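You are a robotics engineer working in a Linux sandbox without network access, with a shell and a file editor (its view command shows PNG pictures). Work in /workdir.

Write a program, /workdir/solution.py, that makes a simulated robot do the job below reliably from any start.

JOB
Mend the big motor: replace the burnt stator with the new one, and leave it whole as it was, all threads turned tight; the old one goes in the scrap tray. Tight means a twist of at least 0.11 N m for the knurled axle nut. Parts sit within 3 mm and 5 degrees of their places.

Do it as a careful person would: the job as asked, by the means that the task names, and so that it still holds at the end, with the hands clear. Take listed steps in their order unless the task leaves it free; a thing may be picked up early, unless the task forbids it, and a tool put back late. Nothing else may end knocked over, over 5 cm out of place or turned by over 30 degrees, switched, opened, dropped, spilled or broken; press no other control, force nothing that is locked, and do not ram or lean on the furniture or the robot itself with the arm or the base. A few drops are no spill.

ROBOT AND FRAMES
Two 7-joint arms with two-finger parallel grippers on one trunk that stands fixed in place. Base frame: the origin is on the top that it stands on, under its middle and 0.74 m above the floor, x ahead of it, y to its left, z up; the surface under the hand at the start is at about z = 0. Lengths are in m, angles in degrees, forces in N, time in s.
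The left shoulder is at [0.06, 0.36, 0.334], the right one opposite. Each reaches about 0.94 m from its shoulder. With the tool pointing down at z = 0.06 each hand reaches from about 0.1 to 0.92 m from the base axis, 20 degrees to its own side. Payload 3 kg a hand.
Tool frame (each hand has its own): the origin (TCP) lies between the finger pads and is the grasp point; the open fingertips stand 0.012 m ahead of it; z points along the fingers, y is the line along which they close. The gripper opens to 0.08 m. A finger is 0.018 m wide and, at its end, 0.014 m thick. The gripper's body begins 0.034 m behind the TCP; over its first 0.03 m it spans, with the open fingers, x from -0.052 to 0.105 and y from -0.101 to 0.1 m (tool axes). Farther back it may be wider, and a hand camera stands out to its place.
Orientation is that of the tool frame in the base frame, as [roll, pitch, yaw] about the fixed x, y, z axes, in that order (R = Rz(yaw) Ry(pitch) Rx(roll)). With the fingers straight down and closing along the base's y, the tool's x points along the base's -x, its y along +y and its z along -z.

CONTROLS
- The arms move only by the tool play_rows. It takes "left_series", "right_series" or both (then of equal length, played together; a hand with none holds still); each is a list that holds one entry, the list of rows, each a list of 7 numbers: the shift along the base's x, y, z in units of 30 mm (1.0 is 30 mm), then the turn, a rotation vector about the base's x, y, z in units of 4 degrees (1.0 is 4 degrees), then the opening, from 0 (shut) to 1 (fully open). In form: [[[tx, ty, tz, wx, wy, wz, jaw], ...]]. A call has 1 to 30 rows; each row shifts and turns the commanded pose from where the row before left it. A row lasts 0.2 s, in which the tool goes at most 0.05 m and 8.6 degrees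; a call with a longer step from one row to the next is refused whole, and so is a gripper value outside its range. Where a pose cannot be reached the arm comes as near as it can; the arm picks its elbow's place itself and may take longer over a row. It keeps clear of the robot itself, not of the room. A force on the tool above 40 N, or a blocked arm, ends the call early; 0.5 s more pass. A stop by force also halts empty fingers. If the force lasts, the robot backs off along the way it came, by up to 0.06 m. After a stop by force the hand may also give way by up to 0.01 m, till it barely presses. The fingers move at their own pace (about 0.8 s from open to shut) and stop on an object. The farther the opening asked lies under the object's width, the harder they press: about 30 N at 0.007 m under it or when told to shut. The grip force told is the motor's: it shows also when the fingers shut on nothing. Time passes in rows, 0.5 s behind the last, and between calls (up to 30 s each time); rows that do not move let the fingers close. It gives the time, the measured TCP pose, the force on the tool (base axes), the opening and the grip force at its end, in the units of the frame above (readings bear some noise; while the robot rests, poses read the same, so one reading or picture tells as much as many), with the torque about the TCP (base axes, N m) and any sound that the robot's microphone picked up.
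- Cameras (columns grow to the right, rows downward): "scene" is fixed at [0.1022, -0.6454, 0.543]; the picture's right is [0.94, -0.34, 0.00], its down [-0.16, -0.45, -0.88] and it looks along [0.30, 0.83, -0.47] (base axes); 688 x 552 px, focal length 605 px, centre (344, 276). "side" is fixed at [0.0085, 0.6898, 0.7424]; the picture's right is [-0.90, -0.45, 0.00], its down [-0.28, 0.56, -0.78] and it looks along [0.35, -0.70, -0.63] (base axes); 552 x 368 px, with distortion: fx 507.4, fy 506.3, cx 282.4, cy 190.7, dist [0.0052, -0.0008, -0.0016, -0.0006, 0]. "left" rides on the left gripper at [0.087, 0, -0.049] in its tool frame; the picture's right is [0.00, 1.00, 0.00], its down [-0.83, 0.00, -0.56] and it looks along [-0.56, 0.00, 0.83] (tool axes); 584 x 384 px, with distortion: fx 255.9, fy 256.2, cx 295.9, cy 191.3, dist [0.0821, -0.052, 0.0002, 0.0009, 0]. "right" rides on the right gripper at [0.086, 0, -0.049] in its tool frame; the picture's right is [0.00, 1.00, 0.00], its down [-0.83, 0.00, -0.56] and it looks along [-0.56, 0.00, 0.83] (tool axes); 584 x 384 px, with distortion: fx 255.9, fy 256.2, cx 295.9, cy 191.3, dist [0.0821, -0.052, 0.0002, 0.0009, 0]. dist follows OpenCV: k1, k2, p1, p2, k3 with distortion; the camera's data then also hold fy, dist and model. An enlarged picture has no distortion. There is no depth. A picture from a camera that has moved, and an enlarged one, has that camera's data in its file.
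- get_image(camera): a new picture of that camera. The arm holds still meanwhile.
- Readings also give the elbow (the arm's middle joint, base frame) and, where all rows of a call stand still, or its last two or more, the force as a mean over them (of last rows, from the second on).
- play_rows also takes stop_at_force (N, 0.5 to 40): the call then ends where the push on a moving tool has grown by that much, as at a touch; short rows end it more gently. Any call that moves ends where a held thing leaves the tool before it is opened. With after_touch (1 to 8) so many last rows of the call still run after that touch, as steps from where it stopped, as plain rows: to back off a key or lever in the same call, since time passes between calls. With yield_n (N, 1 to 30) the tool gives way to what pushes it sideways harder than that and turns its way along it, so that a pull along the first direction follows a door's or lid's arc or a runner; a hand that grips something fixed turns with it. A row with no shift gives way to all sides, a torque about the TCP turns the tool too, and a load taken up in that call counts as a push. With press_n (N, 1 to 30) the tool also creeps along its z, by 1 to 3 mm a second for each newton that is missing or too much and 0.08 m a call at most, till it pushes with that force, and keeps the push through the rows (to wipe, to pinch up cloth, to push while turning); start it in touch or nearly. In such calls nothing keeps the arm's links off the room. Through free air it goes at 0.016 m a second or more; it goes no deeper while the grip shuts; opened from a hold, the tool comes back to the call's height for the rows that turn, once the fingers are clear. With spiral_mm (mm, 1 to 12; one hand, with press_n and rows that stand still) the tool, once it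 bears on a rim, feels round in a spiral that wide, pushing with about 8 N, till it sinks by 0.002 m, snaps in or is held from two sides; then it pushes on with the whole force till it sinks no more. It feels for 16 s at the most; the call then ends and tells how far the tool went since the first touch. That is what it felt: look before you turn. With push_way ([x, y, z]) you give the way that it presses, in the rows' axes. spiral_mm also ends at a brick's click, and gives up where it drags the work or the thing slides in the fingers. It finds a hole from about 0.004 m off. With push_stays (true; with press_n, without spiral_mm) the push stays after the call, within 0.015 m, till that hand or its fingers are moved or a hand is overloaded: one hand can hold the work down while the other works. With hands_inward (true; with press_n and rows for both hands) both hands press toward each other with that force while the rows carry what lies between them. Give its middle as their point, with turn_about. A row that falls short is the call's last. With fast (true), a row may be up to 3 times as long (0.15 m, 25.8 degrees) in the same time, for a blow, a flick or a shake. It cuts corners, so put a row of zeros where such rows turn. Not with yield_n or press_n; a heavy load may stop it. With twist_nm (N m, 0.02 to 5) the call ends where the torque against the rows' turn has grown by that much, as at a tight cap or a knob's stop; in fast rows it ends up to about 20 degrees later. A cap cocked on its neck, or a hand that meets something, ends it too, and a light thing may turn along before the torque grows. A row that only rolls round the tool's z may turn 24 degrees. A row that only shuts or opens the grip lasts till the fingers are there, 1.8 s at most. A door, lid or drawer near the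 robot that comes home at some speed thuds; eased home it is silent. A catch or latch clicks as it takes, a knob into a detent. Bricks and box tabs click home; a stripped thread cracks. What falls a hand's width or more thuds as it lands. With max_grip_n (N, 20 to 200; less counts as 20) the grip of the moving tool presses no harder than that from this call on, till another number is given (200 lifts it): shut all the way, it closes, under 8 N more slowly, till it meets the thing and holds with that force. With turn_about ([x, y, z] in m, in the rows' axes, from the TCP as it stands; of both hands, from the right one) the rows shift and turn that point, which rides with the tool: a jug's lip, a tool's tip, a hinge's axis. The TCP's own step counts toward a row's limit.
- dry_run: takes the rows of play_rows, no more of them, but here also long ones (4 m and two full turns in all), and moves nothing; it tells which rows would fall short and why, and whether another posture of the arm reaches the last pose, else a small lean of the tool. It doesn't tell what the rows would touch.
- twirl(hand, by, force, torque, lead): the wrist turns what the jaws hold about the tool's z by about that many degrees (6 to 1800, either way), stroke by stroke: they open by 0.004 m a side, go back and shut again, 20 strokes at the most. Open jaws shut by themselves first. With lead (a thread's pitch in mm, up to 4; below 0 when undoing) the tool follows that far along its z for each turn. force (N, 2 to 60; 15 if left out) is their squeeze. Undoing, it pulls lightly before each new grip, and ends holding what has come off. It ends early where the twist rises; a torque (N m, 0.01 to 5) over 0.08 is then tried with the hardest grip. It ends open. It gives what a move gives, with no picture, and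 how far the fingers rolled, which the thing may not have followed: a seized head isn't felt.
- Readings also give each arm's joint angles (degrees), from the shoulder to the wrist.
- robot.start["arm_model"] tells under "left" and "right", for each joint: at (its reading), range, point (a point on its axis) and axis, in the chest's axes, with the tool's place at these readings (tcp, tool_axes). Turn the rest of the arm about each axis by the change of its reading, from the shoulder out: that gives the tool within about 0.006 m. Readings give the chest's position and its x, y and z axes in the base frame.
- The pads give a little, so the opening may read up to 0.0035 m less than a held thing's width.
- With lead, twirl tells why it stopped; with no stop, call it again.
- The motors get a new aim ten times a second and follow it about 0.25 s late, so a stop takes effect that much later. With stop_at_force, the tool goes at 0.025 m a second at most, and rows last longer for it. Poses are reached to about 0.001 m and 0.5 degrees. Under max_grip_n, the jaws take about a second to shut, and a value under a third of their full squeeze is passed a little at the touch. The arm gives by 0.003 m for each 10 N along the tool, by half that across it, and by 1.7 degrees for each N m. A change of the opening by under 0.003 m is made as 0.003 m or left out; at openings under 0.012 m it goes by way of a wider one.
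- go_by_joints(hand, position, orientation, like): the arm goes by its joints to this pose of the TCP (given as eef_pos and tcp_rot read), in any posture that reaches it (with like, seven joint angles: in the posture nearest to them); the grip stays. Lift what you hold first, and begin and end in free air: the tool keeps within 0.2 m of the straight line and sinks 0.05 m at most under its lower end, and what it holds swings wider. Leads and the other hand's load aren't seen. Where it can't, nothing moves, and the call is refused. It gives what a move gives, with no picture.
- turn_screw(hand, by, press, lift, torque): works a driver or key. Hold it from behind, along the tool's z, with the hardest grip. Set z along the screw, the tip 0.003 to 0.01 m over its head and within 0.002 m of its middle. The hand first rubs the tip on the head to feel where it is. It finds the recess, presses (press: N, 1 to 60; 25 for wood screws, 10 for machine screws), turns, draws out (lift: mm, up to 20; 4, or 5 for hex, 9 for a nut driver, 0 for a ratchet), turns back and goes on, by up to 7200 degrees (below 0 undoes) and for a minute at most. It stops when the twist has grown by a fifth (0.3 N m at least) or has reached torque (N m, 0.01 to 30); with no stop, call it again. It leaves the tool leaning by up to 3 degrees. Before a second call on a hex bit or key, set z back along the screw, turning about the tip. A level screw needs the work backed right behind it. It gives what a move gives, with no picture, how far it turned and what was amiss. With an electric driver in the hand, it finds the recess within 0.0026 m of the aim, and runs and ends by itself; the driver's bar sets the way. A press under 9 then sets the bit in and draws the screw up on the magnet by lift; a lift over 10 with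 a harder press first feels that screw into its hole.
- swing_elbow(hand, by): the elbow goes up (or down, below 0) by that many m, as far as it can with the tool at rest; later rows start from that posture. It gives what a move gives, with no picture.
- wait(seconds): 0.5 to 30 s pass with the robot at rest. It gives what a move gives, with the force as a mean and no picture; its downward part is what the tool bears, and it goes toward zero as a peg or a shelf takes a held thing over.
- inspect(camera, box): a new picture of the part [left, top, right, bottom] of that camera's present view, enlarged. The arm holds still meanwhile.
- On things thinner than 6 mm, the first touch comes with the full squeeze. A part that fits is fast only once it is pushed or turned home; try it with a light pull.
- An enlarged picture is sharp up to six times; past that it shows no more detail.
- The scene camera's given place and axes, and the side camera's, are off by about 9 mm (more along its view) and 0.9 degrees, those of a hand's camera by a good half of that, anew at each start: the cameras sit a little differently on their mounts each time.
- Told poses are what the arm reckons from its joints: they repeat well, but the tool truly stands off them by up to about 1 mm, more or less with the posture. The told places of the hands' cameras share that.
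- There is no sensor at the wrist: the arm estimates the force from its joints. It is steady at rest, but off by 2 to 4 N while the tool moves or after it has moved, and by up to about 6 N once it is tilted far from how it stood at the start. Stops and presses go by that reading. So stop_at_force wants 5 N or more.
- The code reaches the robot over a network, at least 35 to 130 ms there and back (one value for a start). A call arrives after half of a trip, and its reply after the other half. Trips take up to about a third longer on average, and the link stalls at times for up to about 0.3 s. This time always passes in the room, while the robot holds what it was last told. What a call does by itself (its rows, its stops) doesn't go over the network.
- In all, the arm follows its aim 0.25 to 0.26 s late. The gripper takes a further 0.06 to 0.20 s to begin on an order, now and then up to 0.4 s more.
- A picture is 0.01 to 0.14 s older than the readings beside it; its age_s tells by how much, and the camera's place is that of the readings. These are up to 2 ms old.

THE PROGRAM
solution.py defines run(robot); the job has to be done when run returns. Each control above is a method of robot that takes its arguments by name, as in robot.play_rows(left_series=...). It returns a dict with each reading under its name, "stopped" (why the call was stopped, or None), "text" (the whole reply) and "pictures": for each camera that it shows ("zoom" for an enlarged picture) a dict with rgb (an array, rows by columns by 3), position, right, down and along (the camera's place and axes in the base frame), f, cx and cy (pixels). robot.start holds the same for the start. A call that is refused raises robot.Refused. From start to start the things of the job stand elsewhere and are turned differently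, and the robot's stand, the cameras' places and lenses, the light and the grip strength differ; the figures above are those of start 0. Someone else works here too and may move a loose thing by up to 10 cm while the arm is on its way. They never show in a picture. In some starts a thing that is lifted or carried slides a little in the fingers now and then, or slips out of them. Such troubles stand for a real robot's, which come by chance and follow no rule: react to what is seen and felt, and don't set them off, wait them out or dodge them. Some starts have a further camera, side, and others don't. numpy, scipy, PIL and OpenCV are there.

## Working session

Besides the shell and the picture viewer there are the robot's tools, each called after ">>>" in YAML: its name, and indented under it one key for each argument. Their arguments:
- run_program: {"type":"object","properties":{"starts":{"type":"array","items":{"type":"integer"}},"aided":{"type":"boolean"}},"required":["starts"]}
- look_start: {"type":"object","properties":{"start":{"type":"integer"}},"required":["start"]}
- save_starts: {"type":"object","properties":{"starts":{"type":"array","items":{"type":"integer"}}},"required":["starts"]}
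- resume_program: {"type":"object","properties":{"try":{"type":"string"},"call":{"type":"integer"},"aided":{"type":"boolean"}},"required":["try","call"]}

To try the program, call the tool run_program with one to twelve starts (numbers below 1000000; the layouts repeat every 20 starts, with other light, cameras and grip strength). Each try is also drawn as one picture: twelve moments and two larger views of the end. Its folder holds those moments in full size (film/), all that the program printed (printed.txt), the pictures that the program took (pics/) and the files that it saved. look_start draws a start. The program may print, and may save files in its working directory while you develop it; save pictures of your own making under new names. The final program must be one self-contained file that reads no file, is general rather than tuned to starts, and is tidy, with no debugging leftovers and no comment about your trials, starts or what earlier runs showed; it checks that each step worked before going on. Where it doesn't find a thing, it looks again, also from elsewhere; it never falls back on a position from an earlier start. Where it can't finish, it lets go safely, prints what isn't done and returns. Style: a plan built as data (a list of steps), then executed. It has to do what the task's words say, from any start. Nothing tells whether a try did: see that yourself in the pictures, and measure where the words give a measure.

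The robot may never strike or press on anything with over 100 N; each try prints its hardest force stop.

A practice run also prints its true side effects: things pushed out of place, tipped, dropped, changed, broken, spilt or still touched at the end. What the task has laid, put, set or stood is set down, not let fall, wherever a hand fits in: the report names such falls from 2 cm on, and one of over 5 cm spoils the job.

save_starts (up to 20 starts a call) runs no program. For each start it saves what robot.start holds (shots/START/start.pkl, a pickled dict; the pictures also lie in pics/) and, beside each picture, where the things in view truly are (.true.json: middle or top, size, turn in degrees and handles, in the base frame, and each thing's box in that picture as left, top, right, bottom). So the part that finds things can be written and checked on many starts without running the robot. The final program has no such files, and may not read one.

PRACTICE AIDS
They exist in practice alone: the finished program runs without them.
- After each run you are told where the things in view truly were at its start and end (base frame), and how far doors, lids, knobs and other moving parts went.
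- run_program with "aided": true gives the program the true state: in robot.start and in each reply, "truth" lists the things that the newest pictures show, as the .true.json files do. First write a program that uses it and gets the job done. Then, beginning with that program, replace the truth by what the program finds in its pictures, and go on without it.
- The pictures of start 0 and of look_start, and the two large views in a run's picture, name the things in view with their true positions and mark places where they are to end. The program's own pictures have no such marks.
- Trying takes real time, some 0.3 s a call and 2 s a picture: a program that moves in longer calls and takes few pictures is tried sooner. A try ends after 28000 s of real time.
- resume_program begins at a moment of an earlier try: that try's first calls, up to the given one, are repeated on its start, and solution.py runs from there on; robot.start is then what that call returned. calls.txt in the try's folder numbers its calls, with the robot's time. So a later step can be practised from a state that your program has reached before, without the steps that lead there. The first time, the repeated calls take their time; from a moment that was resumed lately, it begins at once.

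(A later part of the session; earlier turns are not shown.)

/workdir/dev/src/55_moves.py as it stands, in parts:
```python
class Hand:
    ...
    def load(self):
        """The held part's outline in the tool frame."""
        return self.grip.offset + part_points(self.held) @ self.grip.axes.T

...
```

>>> run_program:
  starts: [6,46,66,86,14,34,16,2]

```text
start 6: the program ran to its end; ended at 938 s after 943 calls; force stops 0; side effects: none; picture: runs/058_start6/film.png
truly, at the start (base frame, m): new stator middle [0.098, -0.04, 0.007], turned -47.0 degrees; motor bell middle [0.191, 0.178, 0.07], turned -90.0 degrees; large black propeller middle [0.191, 0.178, 0.108], turned -90.0 degrees; lift scrap top [0.225, -0.014, 0.004], turned -84.0 degrees; motor leaflet middle [0.432, 0.133, 0.133], turned -81.0 degrees
truly, at the end (base frame, m): new stator middle [0.098, -0.04, 0.007], turned -47.0 degrees; motor bell middle [0.191, 0.178, 0.07], turned -90.0 degrees; red spacer middle [0.191, 0.177, 0.092], turned -90.0 degrees; knurled axle nut middle [0.312, 0.197, 0.011], turned -170.0 degrees; large black propeller middle [0.306, -0.158, 0.024], turned -160.0 degrees; lift scrap top [0.225, -0.014, 0.004], turned -84.0 degrees; motor leaflet middle [0.432, 0.133, 0.133], turned -81.0 degrees; scrap tray middle [0.225, -0.014, 0.014], turned -84.0 degrees
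8 DROP None calls 415
9 DROP None calls 41
10 DROP None calls 261
11 DROP None calls 24
11 stopped: Unfinished('the hand cannot get at the knurled nut')
calls 943, pictures 180, real 819 s, cpu 240 s

start 46: the program ran to its end; ended at 717 s after 451 calls; force stops 0; side effects: none; picture: runs/058_start46/film.png
truly, at the start (base frame, m): new stator middle [0.098, -0.04, 0.007], turned -47.0 degrees; motor bell middle [0.191, 0.178, 0.07], turned -90.0 degrees; large black propeller middle [0.191, 0.178, 0.108], turned -90.0 degrees; lift scrap top [0.225, -0.014, 0.004], turned -84.0 degrees; motor leaflet middle [0.432, 0.133, 0.133], turned -81.0 degrees
truly, at the end (base frame, m): new stator middle [0.098, -0.04, 0.007], turned -47.0 degrees; motor bell middle [0.19, 0.177, 0.07], turned -90.0 degrees; red spacer middle [0.19, 0.177, 0.092], turned -91.0 degrees; knurled axle nut middle [0.219, 0.168, 0.014], turned -170.0 degrees; large black propeller middle [0.293, -0.164, 0.024], turned -159.0 degrees; lift scrap top [0.225, -0.014, 0.004], turned -84.0 degrees; motor leaflet middle [0.432, 0.133, 0.133], turned -81.0 degrees; scrap tray middle [0.225, -0.014, 0.014], turned -84.0 degrees
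8 DROP None calls 36
9 DROP None calls 39
10 DROP None calls 196
10 stopped: Unfinished('the hand cannot get at the knurled nut')
calls 451, pictures 158, real 607 s, cpu 188 s

start 66: the program ran to its end; ended at 2119 s after 2656 calls; force stops 0; side effects: none; picture: runs/058_start66/film.png
truly, at the start (base frame, m): new stator middle [0.098, -0.04, 0.007], turned -47.0 degrees; motor bell middle [0.191, 0.178, 0.07], turned -90.0 degrees; large black propeller middle [0.191, 0.178, 0.108], turned -90.0 degrees; lift scrap top [0.225, -0.014, 0.004], turned -84.0 degrees; motor leaflet middle [0.432, 0.133, 0.133], turned -81.0 degrees
truly, at the end (base frame, m): new stator middle [0.098, -0.04, 0.007], turned -47.0 degrees; motor bell middle [0.191, 0.178, 0.07], turned -90.0 degrees; red spacer middle [0.191, 0.178, 0.092], turned -90.0 degrees; knurled axle nut middle [0.123, 0.049, 0.006], turned -78.0 degrees; large black propeller middle [0.394, -0.185, 0.024], turned -140.0 degrees; lift scrap top [0.226, -0.016, 0.004], turned -84.0 degrees; scrap tray middle [0.226, -0.016, 0.014], turned -84.0 degrees; motor leaflet middle [0.432, 0.133, 0.133], turned -81.0 degrees
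8 DROP None calls 47
9 DROP None calls 36
10 DROP None calls 37
11 knurled nut: the arm fell short
11 DROP None calls 2337
11 stopped: Unfinished('the knurled nut could not be brought to its place')
calls 2656, pictures 620, real 2112 s, cpu 812 s

start 86: the program ran to its end; ended at 665 s after 1568 calls; force stops 0; side effects: none; picture: runs/058_start86/film.png
truly, at the start (base frame, m): new stator middle [0.098, -0.04, 0.007], turned -47.0 degrees; motor bell middle [0.191, 0.178, 0.07], turned -90.0 degrees; large black propeller middle [0.191, 0.178, 0.108], turned -90.0 degrees; lift scrap top [0.225, -0.014, 0.004], turned -84.0 degrees; motor leaflet middle [0.432, 0.133, 0.133], turned -81.0 degrees
truly, at the end (base frame, m): new stator middle [0.098, -0.04, 0.007], turned -47.0 degrees; motor bell middle [0.191, 0.177, 0.07], turned -90.0 degrees; red spacer middle [0.191, 0.177, 0.092], turned -91.0 degrees; knurled axle nut middle [0.103, 0.253, 0.006], turned -38.0 degrees; large black propeller middle [0.292, -0.163, 0.024], turned -160.0 degrees; lift scrap top [0.225, -0.014, 0.004], turned -84.0 degrees; motor leaflet middle [0.432, 0.133, 0.133], turned -81.0 degrees; scrap tray middle [0.225, -0.014, 0.014], turned -84.0 degrees
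8 DROP None calls 36
9 DROP None calls 37
10 DROP None calls 1312
10 stopped: Unfinished('the hand cannot get at the knurled nut')
calls 1568, pictures 53, real 822 s, cpu 109 s

start 14: the program ran to its end; ended at 664 s after 222 calls; force stops 0; side effects: none; picture: runs/058_start14/film.png
truly, at the start (base frame, m): new stator middle [0.186, 0.064, 0.007], turned -61.0 degrees; motor bell middle [0.191, 0.228, 0.07], turned -90.0 degrees; large black propeller middle [0.191, 0.227, 0.108], turned -90.0 degrees; lift scrap top [0.237, -0.051, 0.004], turned -107.0 degrees; motor leaflet middle [0.412, 0.321, 0.133], turned -76.0 degrees
truly, at the end (base frame, m): new stator middle [0.186, 0.064, 0.007], turned -61.0 degrees; motor bell middle [0.19, 0.227, 0.07], turned -90.0 degrees; red spacer middle [0.191, 0.227, 0.092], turned -90.0 degrees; knurled axle nut middle [0.265, 0.118, 0.006], turned -101.0 degrees; large black propeller middle [0.392, -0.008, 0.024], turned -60.0 degrees; burnt stator middle [0.191, 0.228, 0.056], turned -90.0 degrees; lift scrap top [0.237, -0.051, 0.004], turned -107.0 degrees; scrap tray middle [0.237, -0.051, 0.014], turned -107.0 degrees; motor leaflet middle [0.412, 0.321, 0.133], turned -76.0 degrees
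8 DROP None calls 40
9 it slipped out of the fingers
9 stopped: KeyError(Part(name='knurled nut', radius=0.011, height=0.012, seat=0.099, hold=0.0135, lean=0.0, peri
9 Traceback (most recent call last):
9 File "solution.py", line 1724, in run
9 job.attempt(*step)
9 ~~~~~~~~~~~^^^^^^^
9 File "solution.py", line 1697, in attempt
9 return getattr(self, step)(*arguments)
9 ~~~~~~~~~~~~~~~~~~~^^^^^^^^^^^^
9 File "solution.py", line 1737, in _drop
9 self.fetch(part)
9 ~~~~~~~~~~^^^^^^
9 File "solution.py", line 1424, in fetch
ion.py", line 1737, in _drop
    self.fetch(part)
    ~~~~~~~~~~^^^^^^
  File "solution.py", line 1424, in fetch
    place, grip = self.reach_round(part)
                  ~~~~~~~~~~~~~~~~^^^^^^
  File "solution.py", line 1409, in reach_round
    expected = self.bench.places[part]
               ~~~~~~~~~~~~~~~~~^^^^^^
KeyError: Part(name='knurled nut', radius=0.011, height=0.012, seat=0.099, hold=0.0135, lean=0.0, period=0, two_sided=True)

not done: drop; drop; drop; drop; take the hand clear

calls 222, pictures 38, real 249 s, cpu 27 s

start 34: the program ran to its end; ended at 734 s after 311 calls; force stops 0; side effects: none; picture: runs/058_start34/film.png
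truly, at the start (base frame, m): new stator middle [0.186, 0.064, 0.007], turned -61.0 degrees; motor bell middle [0.191, 0.228, 0.07], turned -90.0 degrees; large black propeller middle [0.191, 0.227, 0.108], turned -90.0 degrees; lift scrap top [0.237, -0.051, 0.004], turned -107.0 degrees; motor leaflet middle [0.412, 0.321, 0.133], turned -76.0 degrees
truly, at the end (base frame, m): new stator middle [0.186, 0.064, 0.007], turned -61.0 degrees; motor bell middle [0.192, 0.227, 0.07], turned -90.0 degrees; red spacer middle [0.191, 0.227, 0.092], turned -93.0 degrees; knurled axle nut middle [0.322, 1.025, 0.011], turned 40.0 degrees; large black propeller middle [0.402, -0.021, 0.024], turned -60.0 degrees; lift scrap top [0.237, -0.051, 0.004], turned -107.0 degrees; scrap tray middle [0.237, -0.051, 0.014], turned -107.0 degrees; main board middle [0.226, -0.343, 0.019], turned -2.0 degrees
8 DROP None calls 165
8 stopped: Unfinished('the knurled nut is nowhere to be seen')
calls 311, pictures 124, real 501 s, cpu 133 s

start 16: the program ran to its end; ended at 709 s after 430 calls; force stops 0; side effects: none; picture: runs/058_start16/film.png
truly, at the start (base frame, m): new stator middle [0.295, -0.088, 0.007], turned 84.0 degrees; motor bell middle [0.291, 0.078, 0.07], turned -90.0 degrees; large black propeller middle [0.291, 0.077, 0.108], turned -90.0 degrees; lift scrap top [0.158, -0.134, 0.004], turned -127.0 degrees; motor leaflet middle [0.499, 0.112, 0.133], turned -70.0 degrees
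truly, at the end (base frame, m): new stator middle [0.296, -0.1, 0.007], turned 82.0 degrees; motor bell middle [0.291, 0.077, 0.07], turned -90.0 degrees; red spacer middle [0.291, 0.078, 0.092], turned -91.0 degrees; knurled axle nut middle [0.344, -0.025, 0.006], turned -68.0 degrees; large black propeller middle [0.153, 0.123, 0.024], turned -110.0 degrees; lift scrap top [0.158, -0.134, 0.004], turned -127.0 degrees; motor leaflet middle [0.499, 0.112, 0.133], turned -70.0 degrees; scrap tray middle [0.158, -0.134, 0.014], turned -127.0 degrees
8 DROP None calls 47
10 DROP None calls 36
11 DROP None calls 37
calls 430, pictures 95, real 422 s, cpu 96 s

start 2: the program ran to its end; ended at 937 s after 583 calls; force stops 0; side effects: none; picture: runs/058_start2/film.png
truly, at the start (base frame, m): new stator middle [0.273, 0.089, 0.007], turned -86.0 degrees; motor bell middle [0.291, 0.228, 0.07], turned -90.0 degrees; large black propeller middle [0.291, 0.228, 0.108], turned -90.0 degrees; lift scrap top [0.368, 0.02, 0.004], turned -90.0 degrees; motor leaflet middle [0.491, 0.321, 0.133], turned -99.0 degrees; scrap tray middle [0.368, 0.02, 0.014], turned -90.0 degrees
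truly, at the end (base frame, m): new stator middle [0.273, 0.087, 0.007], turned -84.0 degrees; brass collar middle [0.201, 0.095, 0.004], turned -40.0 degrees; ball bearing middle [0.259, 0.01, 0.004], turned -60.0 degrees; motor bell middle [0.523, 0.005, 0.02], turned -88.0 degrees; red spacer middle [0.206, 0.04, 0.007], turned -81.0 degrees; knurled axle nut middle [0.367, 0.213, 0.01], turned -78.0 degrees; large black propeller middle [0.149, 0.125, 0.024], turned -100.0 degrees; burnt stator middle [0.214, -0.041, 0.007], turned -90.0 degrees; lift scrap top [0.368, 0.02, 0.004], turned -90.0 degrees; scrap tray middle [0.368, 0.02, 0.014], turned -90.0 degrees; main board middle [0.326, -0.342, 0.019], turned -2.0 degrees
8 DROP None calls 36
9 DROP None calls 97
10 DROP None calls 53
11 bell: it slipped out of the fingers
11 DROP None calls 192
11 stopped: Unfinished('the hand cannot get at the knurled nut')
calls 583, pictures 116, real 695 s, cpu 215 s
```

```bash
cd /workdir/runs; echo == 46; sed -n '/step 10/,$p' 058_start46/log.txt | grep -v "None None" | awk '/\.measure/{s=$NF; next} {print $0, s}' | sed 's/knurled nut//; s/array//' | cut -c1-110 | head -14; echo == 66; sed -n '/step 11/,$p' 058_start66/log.txt | grep -v "None None" | awk '/\.measure/{s=$NF; next} {print $0, s}' | sed 's/knurled nut//; s/array//; s/False) None//' | cut -c1-90 | awk 'NR<=44' 
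```

```text
== 46
step 10: drop 
  .place 243  (([0.2861, 0.1451, 0.006 ]), 20, 0, False) None 0.63
  looking for the  0.63
  .place 275  (([0.218 , 0.1668, 0.014 ]), 4, 0, False) None 0.5
  .place 302  (([0.2171, 0.1662, 0.014 ]), 1, 0, False) None 0.36
  .place 318  (([0.2169, 0.1665, 0.014 ]), 0, 0, False) None 0.43
  .place 319  (([0.217 , 0.1665, 0.014 ]), 1, 0, False) None 0.45
  .place 348  (([0.3833, 0.018 , 0.006 ]), 5, 0, False) None 0.38
  .place 401  (([0.5306, 0.1347, 0.006 ]), -5, 0, False) None 0.39
  .place 407  (([0.5307, 0.1349, 0.006 ]), -5, 0, False) None 0.38
DROP None calls 196 0.19
stopped: Unfinished('the hand cannot get at the ') 0.19
not done: drop; drop; drop; take the hand clear 0.19
== 66
step 11: drop 
  .place 306  (([0.138 , 0.0746, 0.006 ]), -21, 0,  0.52
  HEARD ['heard: thud'] call 316 0.52
  looking for the  0.52
  .place 369  (([0.0244, 0.2407, 0.006 ]), -1, 0,  0.62
  : the arm fell short 0.31
  looking for the  0.31
  .place 461  (([0.3578, 0.2368, 0.0125]), 181, 120,  0.41
  .place 474  (([0.0242, 0.2404, 0.006 ]), 1, 0,  0.61
  : the arm fell short 0.39
  looking for the  0.39
  .place 566  (([0.3579, 0.2362, 0.0125]), 182, 121,  0.36
  .place 580  (([0.0243, 0.2401, 0.006 ]), -2, 0,  0.65
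  : the arm fell short 0.34
  looking for the  0.34
  .place 672  (([0.3578, 0.2363, 0.0125]), 182, 121,  0.37
  .place 685  (([0.0245, 0.2404, 0.006 ]), 0, 0,  0.61
  : the arm fell short 0.3
  looking for the  0.3
  .place 777  (([0.3577, 0.2363, 0.0125]), 181, 121,  0.37
  .place 790  (([0.0246, 0.2404, 0.006 ]), -2, 0,  0.65
  : the arm fell short 0.33
  looking for the  0.33
  .place 890  (([0.0245, 0.2405, 0.006 ]), 8, 0,  0.62
  : the arm fell short 0.32
  looking for the  0.32
  .place 986  (([0.0245, 0.2405, 0.006 ]), 1, 0,  0.63
  : the arm fell short 0.34
  looking for the  0.34
  .place 1084  (([0.0245, 0.2404, 0.006 ]), 0, 0,  0.63
  : the arm fell short 0.33
  looking for the  0.33
  .place 1182  (([0.0245, 0.2401, 0.006 ]), -1, 0,  0.61
  : the arm fell short 0.32
  looking for the  0.32
  .place 1280  (([0.0246, 0.2403, 0.006 ]), -1, 0,  0.61
  : the arm fell short 0.36
  looking for the  0.36
  .place 1378  (([0.0246, 0.2402, 0.006 ]), 0, 0,  0.61
  : the arm fell short 0.32
  looking for the  0.32
  .place 1476  (([0.0247, 0.2404, 0.006 ]), -2, 0,  0.64
  : the arm fell short 0.32
  looking for the  0.32
```

```bash
cd /workdir/runs; python3 - <<'E'
import pickle,cv2,numpy as np
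s=pickle.load(open('058_start66/shots.pkl','rb')); t=pickle.load(open('058_start46/shots.pkl','rb'))
def im(S,n):
    e=[e for e in S if e['n']==n][0]; print(n,e['path'][1:5],np.round(e['pic']['position'],3)); return cv2.resize(cv2.imdecode(e['pic']['rgb'],1)[...,::-1],(390,256))
ns=[e['n'] for e in s if 360<e['n']<=369]; nt=[e['n'] for e in t if 275<=e['n']<=290]; print(ns,nt)
cv2.imwrite('../dev/ov.png',np.vstack([np.hstack([im(s,n) for n in (ns*3)[-3:]]),np.hstack([im(t,n) for n in (nt[0],nt[-2],nt[-1])])]))
E
grep -v dry_run 058_start66/trace.txt | awk '$1>369 && $1<395' | grep -v inspect | cut -c1-190
```

```text
[361, 362, 363, 368, 369] [275, 276, 277, 278, 279, 284, 285, 290]
363 ['close', 'measure', '_m', 'find'] [0.25  0.083 0.399]
368 ['close', 'find', 'sightings', 'search'] [0.215 0.25  0.403]
369 ['close', 'measure', '_m', 'find'] [0.215 0.25  0.403]
275 ['close', 'measure', '_m', 'find'] [0.19  0.107 0.419]
285 ['close', 'measure', '_m', 'sightings'] [0.218 0.166 0.186]
290 ['close', 'find', 'sightings', 'search'] [0.13  0.21  0.419]
```

View /workdir/dev/ov.png

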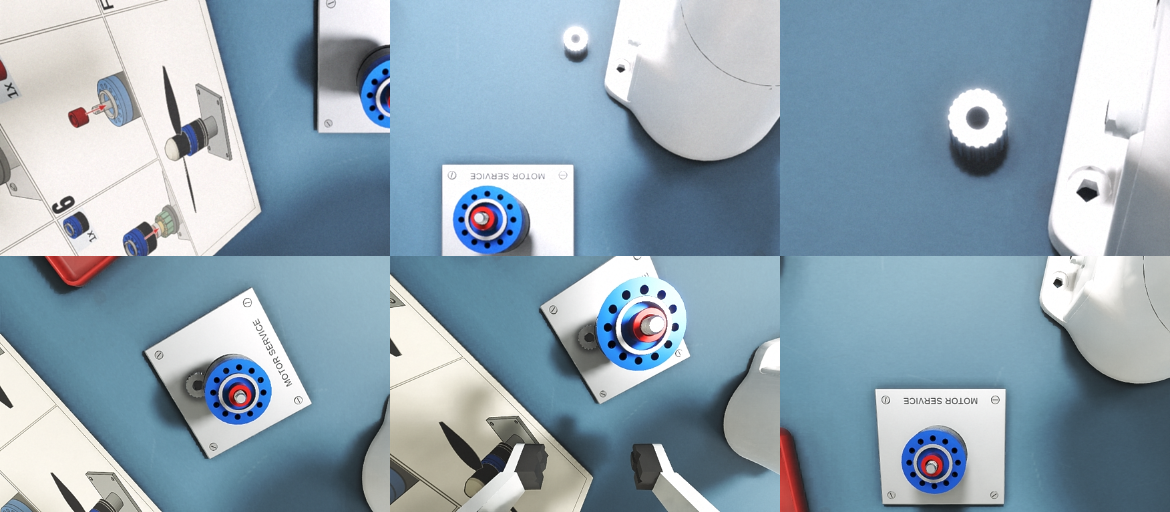

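```bash
cd /workdir/dev && ls src && wc -l src/*.py && cat build.sh && cat sub.py
```

```text
10_data.py
20_arm.py
30_bench.py
40_vision.py
50_eyes.py
50_eyes_truth.py
55_moves.py
60_job.py
90_probe.py
x_cock.py
x_corner.py
x_drop.py
x_drop2.py
x_far.py
x_left.py
x_nut.py
x_post.py
x_prop.py
x_strand.py
x_wall.py
   210 src/10_data.py
   142 src/20_arm.py
   153 src/30_bench.py
   358 src/40_vision.py
   229 src/50_eyes.py
   122 src/50_eyes_truth.py
   243 src/55_moves.py
   395 src/60_job.py
    97 src/90_probe.py
    23 src/x_cock.py
    26 src/x_corner.py
    24 src/x_drop.py
    31 src/x_drop2.py
    30 src/x_far.py
    16 src/x_left.py
    19 src/x_nut.py
    24 src/x_post.py
    15 src/x_prop.py
    51 src/x_strand.py
    29 src/x_wall.py
  2237 total
#!/bin/bash
# build.sh truth|dev|final [extra files]
cd /workdir/dev/src; m=$1; shift
case $m in
 truth) cat 10_data.py 20_arm.py 30_bench.py 50_eyes_truth.py 55_moves.py 60_job.py "$@" 90_probe.py;;
 dev) cat 10_data.py 20_arm.py 30_bench.py 40_vision.py 50_eyes.py 55_moves.py 60_job.py "$@" 90_probe.py;;
 final) cat 10_data.py 20_arm.py 30_bench.py 40_vision.py 50_eyes.py 55_moves.py 60_job.py;;
esac > /workdir/solution.py
cd /workdir; python3 -c "import solution"
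def sub(p,*pairs):
    p='/workdir/dev/src/'+p; s=open(p).read()
    for a,b in pairs:
        assert a in s,(p,a); s=s.replace(a,b)
    open(p,'w').write(s)
def between(f,a,b,new):
    p='/workdir/dev/src/'+f; s=open(p).read(); i=s.index(a); j=s.index(b,i) if b else len(s); open(p,'w').write(s[:i]+new+s[j:])
```

```bash
cd /workdir/dev && cat src/10_data.py src/20_arm.py
```

```text
"""Replace the burnt stator of the big motor, with the right arm and its hand camera.

A hand pose is [x, y, z, yaw, lean]: yaw turns the downward hand about the vertical, and lean
tips it about the line along which the fingers close, camera side up. Units: m, degrees, N.
"""
import heapq
from collections import namedtuple
from contextlib import suppress
from dataclasses import dataclass, field, replace
from functools import cached_property
from itertools import chain, islice, product

import cv2
import numpy as np
from scipy import ndimage
from scipy.optimize import least_squares
from scipy.spatial import ConvexHull
from scipy.spatial.transform import Rotation


@dataclass(frozen=True)
class Part:
    name: str
    radius: float
    height: float
    seat: float             # height of its underside in the whole motor
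    hold: float             # height of the grasp point over its underside
    lean: float = 0.0       # lean of the hand that keeps the palm off the axle
    period: int = 0         # turn after which it looks the same; 0 for a plain ring
    two_sided: bool = True  # its two ends look alike

    @property
    def opening(self):
        return np.hypot(2 * self.radius, self.height) + 0.014

    def half_height(self, tip):
        return abs(heading(tip)) @ [self.height / 2, self.radius]

    def is_seated(self, place):
        return place.mounted and not place.tip and abs(place.centre[2] - self.height / 2 - self.seat) < 0.002


PROPELLER = Part("propeller", 0.019, 0.047, 0.085, 0.0215, period=180, two_sided=False)
NUT = Part("knurled nut", 0.011, 0.012, 0.099, 0.0135)
SPACER = Part("red spacer", 0.008, 0.014, 0.085, 0.0185)
BELL = Part("bell", 0.025, 0.040, 0.050, 0.034, period=30, two_sided=False)
BEARING = Part("bearing", 0.012, 0.008, 0.072, 0.0138)
COLLAR = Part("brass collar", 0.010, 0.008, 0.063, 0.014)
BURNT_STATOR = Part("burnt stator", 0.0205, 0.014, 0.049, 0.0208, lean=36, period=30)
NEW_STATOR = Part("new stator", 0.0205, 0.014, 0.049, 0.0208, lean=36, period=30)
OLD_MOTOR = (BURNT_STATOR, COLLAR, BEARING, BELL, SPACER, NUT, PROPELLER)
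NEW_MOTOR = (NEW_STATOR, *OLD_MOTOR[1:])

PLAN = [
    ("move the left arm aside", "clear_left_arm"),
    ("look over the table", "survey"),
    ("measure the motor and calibrate the hand camera on it", "calibrate"),
    ("find the scrap tray", "find_tray"),
    ("find the new stator", "find_spare", NEW_STATOR),
    ("pull off the propeller", "take_off", PROPELLER),
    ("unscrew the knurled nut", "take_off", NUT),
    ("take off the red spacer", "take_off", SPACER),
    ("take off the bell", "take_off", BELL),
    ("take off the bearing", "take_off", BEARING),
    ("take off the brass collar", "take_off", COLLAR),
    ("put the burnt stator in the scrap tray", "scrap", BURNT_STATOR),
    ("fit the new stator", "put_on", NEW_STATOR),
    ("fit the brass collar", "put_on", COLLAR),
    ("fit the bearing", "put_on", BEARING),
    ("fit the bell", "put_on", BELL),
    ("fit the red spacer", "put_on", SPACER),
    ("screw on the knurled nut and turn it tight", "put_on", NUT),
    ("push on the propeller", "put_on", PROPELLER),
    ("see that the burnt stator lies in the tray", "check_scrap", BURNT_STATOR),
    ("take the hand clear", "withdraw"),
]

AXLE_TOP, FLANGE_RADIUS = 0.111, 0.026
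PLATE_HALF, PLATE_TOP = (0.055, 0.060), 0.008
PLATE_SCREW = np.array([0.046, 0.051, PLATE_TOP])   # one in each corner; its head looks like the nut's hole
TRAY_HALF, TRAY_FLOOR, TRAY_RIM = (0.055, 0.050), 0.004, 0.028
LEAFLET_HALF, LEAFLET_TOP, LEAFLET_SLOPE = (0.097, 0.210), 0.265, 1.83
BLADE_REACH = 0.127
THREAD_PITCH = 1.25       # mm
THREAD_START = 0.106      # underside of the nut when it rests on its thread
TIGHT = 0.11              # N m

SHOULDER = np.array([0.06, -0.36, 0.334])
LEFT_SHOULDER = np.array([0.06, 0.36])
CAMERA = np.array([0.087, 0, -0.049])   # in the tool frame
SIGHT = np.array([-0.309, 0, 0.951])    # its line of sight through the middle of what the fingers leave free
FAR, MIDWAY, NEAR = 0.42, 0.28, 0.16    # distances to look from
TABLE_VIEWS = [(0.42, -0.15), (0.24, -0.1), (0.36, 0.05), (0.38, 0.22), (0.25, 0.33), (0.22, 0.14)]
WORK_RADIUS = 0.45        # the job's things lie this near to the motor
STRAY = 0.15              # or this near to where they were missed
MOTOR_VIEWS = [(0.26, 90, 0), (0.15, 0, 0), (0.15, 90, 0),      # z, yaw, lean
               (0.15, 180, 0), (0.19, 180, 30), (0.19, 90, 30)]
OPEN_SPACE = (0.30, -0.05, 0.22)
HIGH = 0.33               # the hand passes over everything at this height
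LEANS = (-20, -10, 0, 20, 36, 47)   # beyond these the camera or the palm would meet the table
FULL_GAP = 0.08
RELEASE = 0.009           # the fingers open by this much to let go
TRIES = 8


class Setback(Exception):
    """Something went otherwise than planned; the step may be tried again."""


class Slip(Setback):
    """The held part has left the fingers."""


class Bump(Setback):
    """The arm was stopped on its way through what should have been free air."""


class Unfinished(Exception):
    """The job cannot go on."""


class OutOfReach(Unfinished):
    """The hand has no room round a part."""


def turn(axis, degrees):
    cos, sin = heading(degrees)
    rows = {"y": [[cos, 0, sin], [0, 1, 0], [-sin, 0, cos]], "z": [[cos, -sin, 0], [sin, cos, 0], [0, 0, 1]]}
    return np.array(rows[axis])


def tool_axes(yaw, lean):
    return turn("z", yaw) @ turn("y", 180 + lean)


def heading(degrees):
    return np.array([np.cos(np.radians(degrees)), np.sin(np.radians(degrees))])


def bearing_of(vector):
    return np.degrees(np.arctan2(vector[1], vector[0]))


def wrap(degrees, period=360):
    return (degrees + period / 2) % period - period / 2


def snapped(yaws, target, period):
    """The yaws, each turned to the nearest one that equals target give or take whole periods."""
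    yaws = np.atleast_1d(yaws)
    return np.unique(np.round(yaws + wrap(target - yaws, period), 2)) if period else yaws


def at_height(pose, z):
    return np.array([pose[0], pose[1], z, *pose[3:]])


@dataclass(frozen=True)
class Place:
    """Where a part is: its middle, its turn, and what it rests on."""
    centre: np.ndarray
    yaw: float = 0.0
    tip: float = 0.0        # 90: on its side with its top toward yaw; 180: upside down
    mounted: bool = False   # on the axle
    score: float = 1.0      # how well it matched the picture

    @property
    def axes(self):
        return turn("z", self.yaw) @ turn("y", self.tip)

    @property
    def flipped(self):
        return replace(self, yaw=self.yaw + 180, tip=180 - self.tip)


@dataclass(frozen=True)
class Grip:
    """How a part sits between the fingers: its middle and its axes in the tool frame."""
    offset: np.ndarray
    axes: np.ndarray

    @classmethod
    def on(cls, place, pose):
        hand = tool_axes(*pose[3:])
        return cls((place.centre - pose[:3]) @ hand * [1, 0, 1], hand.T @ place.axes)

    def tip(self, lean):
        """How far from upright the part is at this lean of the hand."""
        return np.degrees(np.arccos(np.clip(tool_axes(0, lean)[2] @ self.axes[:, 2], -1, 1)))

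    @property
    def lean(self):
        """The lean of the hand at which the part is most nearly upright."""
        if abs(self.axes[1, 2]) > 0.7:
            return 20.0
        upright = bearing_of([-self.axes[2, 2], self.axes[0, 2]])
        return float(np.clip(wrap(upright - 13) + 13, LEANS[0], LEANS[-1]))

    @property
    def spin(self):
        """The part's yaw less the hand's."""
        return bearing_of(tool_axes(0, self.lean) @ self.axes[:, 1]) - 90

    def hand_pose(self, centre, yaw):
        return np.array([*(centre - tool_axes(yaw, self.lean) @ self.offset), yaw, self.lean])


def fingertip_depth(lean):
    """How far the fingers reach below the grasp point."""
    return abs(heading(lean)) @ [0.012, 0.009]


class Arm:
    """The right arm: straight moves, moves that feel for a touch, and the fingers."""

    def __init__(self, robot):
        self.robot = robot
        self.state = robot.start
        self.jaw = 1.0
        self.held_gap = None    # the opening while a part is carried
        self.aim_point, self.aim_axes = self.point, self.axes

    @property
    def point(self):
        return np.array(self.state["right_eef_pos"])

    @property
    def axes(self):
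        return Rotation.from_euler("xyz", self.state["right_tcp_rot"], degrees=True).as_matrix()

    @property
    def gap(self):
        return self.state["right_finger_gap"]

    @property
    def pose(self):
        """The pose that the arm is aiming at."""
        axes = self.aim_axes
        yaw = bearing_of([axes[1, 1], -axes[0, 1]])
        by_joints = bearing_of(self.point - SHOULDER) - self.state["right_joint angles"][6]
        lean = bearing_of([-axes[2, 2], axes[2, 0]])
        return np.array([*self.aim_point, by_joints + wrap(yaw - by_joints), lean])

    @property
    def wound_up(self):
        """Whether the upper arm has rolled over since the start, which closes many ways to it."""
        return abs(self.state["right_joint angles"][2] - self.robot.start["right_joint angles"][2]) > 110

    def call(self, control, **arguments):
        reply = getattr(self.robot, control)(**arguments)
        if "right_eef_pos" in reply:
            self.state = reply
        if self.held_gap and ("left the tool" in (reply["stopped"] or "") or self.gap < 0.6 * self.held_gap):
            self.held_gap = None
            self.take_aim()
            raise Slip("it slipped out of the fingers")
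        return reply

    def take_aim(self, share=1.0):
        """Draw the aim that rows start from toward the measured pose."""
        swing = Rotation.from_matrix(self.axes @ self.aim_axes.T).as_rotvec()
        self.aim_axes = Rotation.from_rotvec(share * swing).as_matrix() @ self.aim_axes
        self.aim_point = self.aim_point + share * (self.point - self.aim_point)

    def rows_to(self, poses):
        rows, point, axes = [], self.aim_point, self.aim_axes
        for pose in poses:
            next_axes = tool_axes(*pose[3:])
            swing = Rotation.from_matrix(next_axes @ axes.T).as_rotvec(degrees=True)
            rows.append([float(v) for v in (*(pose[:3] - point) / 0.03, *swing / 4, self.jaw)])
            point, axes = pose[:3], next_axes
        return rows

    def play(self, poses, **options):
        """Go through the poses; tell why the arm stopped, if it did."""
        for first in range(0, len(poses), 30):
            batch = poses[first:first + 30]
            reply = self.call("play_rows", right_series=[self.rows_to(batch)], **options)
            self.aim_point, self.aim_axes = batch[-1][:3], tool_axes(*batch[-1][3:])
            if reply["stopped"]:
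                return reply["stopped"]
        return None

    def move(self, goal, step=0.035):
        """Go straight through free air, starting and ending gently."""
        for _ in range(2):
            span = goal - self.pose
            if np.abs(span / [0.0004, 0.0004, 0.001, 0.5, 0.5]).max() < 1:
                return
            count = int(np.ceil(max(np.linalg.norm(span[:3]) / step, np.linalg.norm(span[3:]) / 7.5))) + 2
            rise = np.arange(1, count + 1)
            pace = np.minimum(3, np.minimum(rise, rise[::-1]))
            stopped = self.play(self.pose + np.outer(np.cumsum(pace) / pace.sum(), span))
            if not stopped and np.linalg.norm(self.point - goal[:3]) < 0.003:
                return self.take_aim(0.25)
            self.take_aim()
            if stopped:
                raise Bump(f"the arm was {stopped}")
        raise Setback("the arm fell short")

    def feel(self, z, force=6, pace=0.004):
        """Go straight up or down to z; tell whether a touch ended the move."""
        start = self.pose
        gently = z + np.clip(start[2] - z, 0, 0.006)
        heights = [*np.linspace(start[2], gently, int(abs(gently - start[2]) / pace) + 2)[1:],
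                   *np.linspace(gently, z, int((gently - z) / 0.0015) + 1)[1:]]
        if not self.play([at_height(start, height) for height in heights], stop_at_force=force):
            return False
        self.aim_point = np.array([*start[:2], self.point[2]])
        return True

    def unwind(self):
        """Rise as far as the arm goes, then try to go by the joints into the open, in a posture like the first."""
        self.feel(max(self.point[2], HIGH), force=15)
        for yaw in (225, 180, 270):
            with suppress(self.robot.Refused):
                self.call("go_by_joints", hand="right", position=[*OPEN_SPACE[:2], HIGH], orientation=[180, 0, yaw],
                          like=list(self.robot.start["right_joint angles"]))
                break
        self.take_aim()

    def stand(self, count, **options):
        return self.call("play_rows", right_series=[[[0.0] * 6 + [self.jaw]] * count], **options)

    def press(self, force, rows=5, **options):
        reply = self.stand(rows, press_n=force, push_way=[0, 0, -1], **options)
        self.take_aim()
        return reply

    def twirl(self, by, **options):
        self.held_gap = None
        reply = self.call("twirl", hand="right", by=by, force=30, lead=float(np.sign(by)) * THREAD_PITCH, **options)
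        self.take_aim()
        self.jaw = 0.0 if "still held" in (reply["stopped"] or "") else self.gap / FULL_GAP
        return reply

    def set_gap(self, gap):
        self.held_gap = None
        jaw = float(min(1.0, gap / FULL_GAP))
        if jaw != self.jaw or not jaw:
            self.jaw = jaw
            self.stand(3)

    def reaches(self, poses):
        """Whether the arm can go through these poses, one after another."""
        way, last = [], self.pose
        for pose in poses:
            count = int(max(np.linalg.norm(pose[:3] - last[:3]) / 0.15, abs(pose[3] - last[3]) / 45)) + 1
            way += list(np.linspace(last, pose, count + 1)[1:])
            last = pose
        reply = self.call("dry_run", right_series=[self.rows_to(way)])
        return "right hand would fall short" not in reply
```

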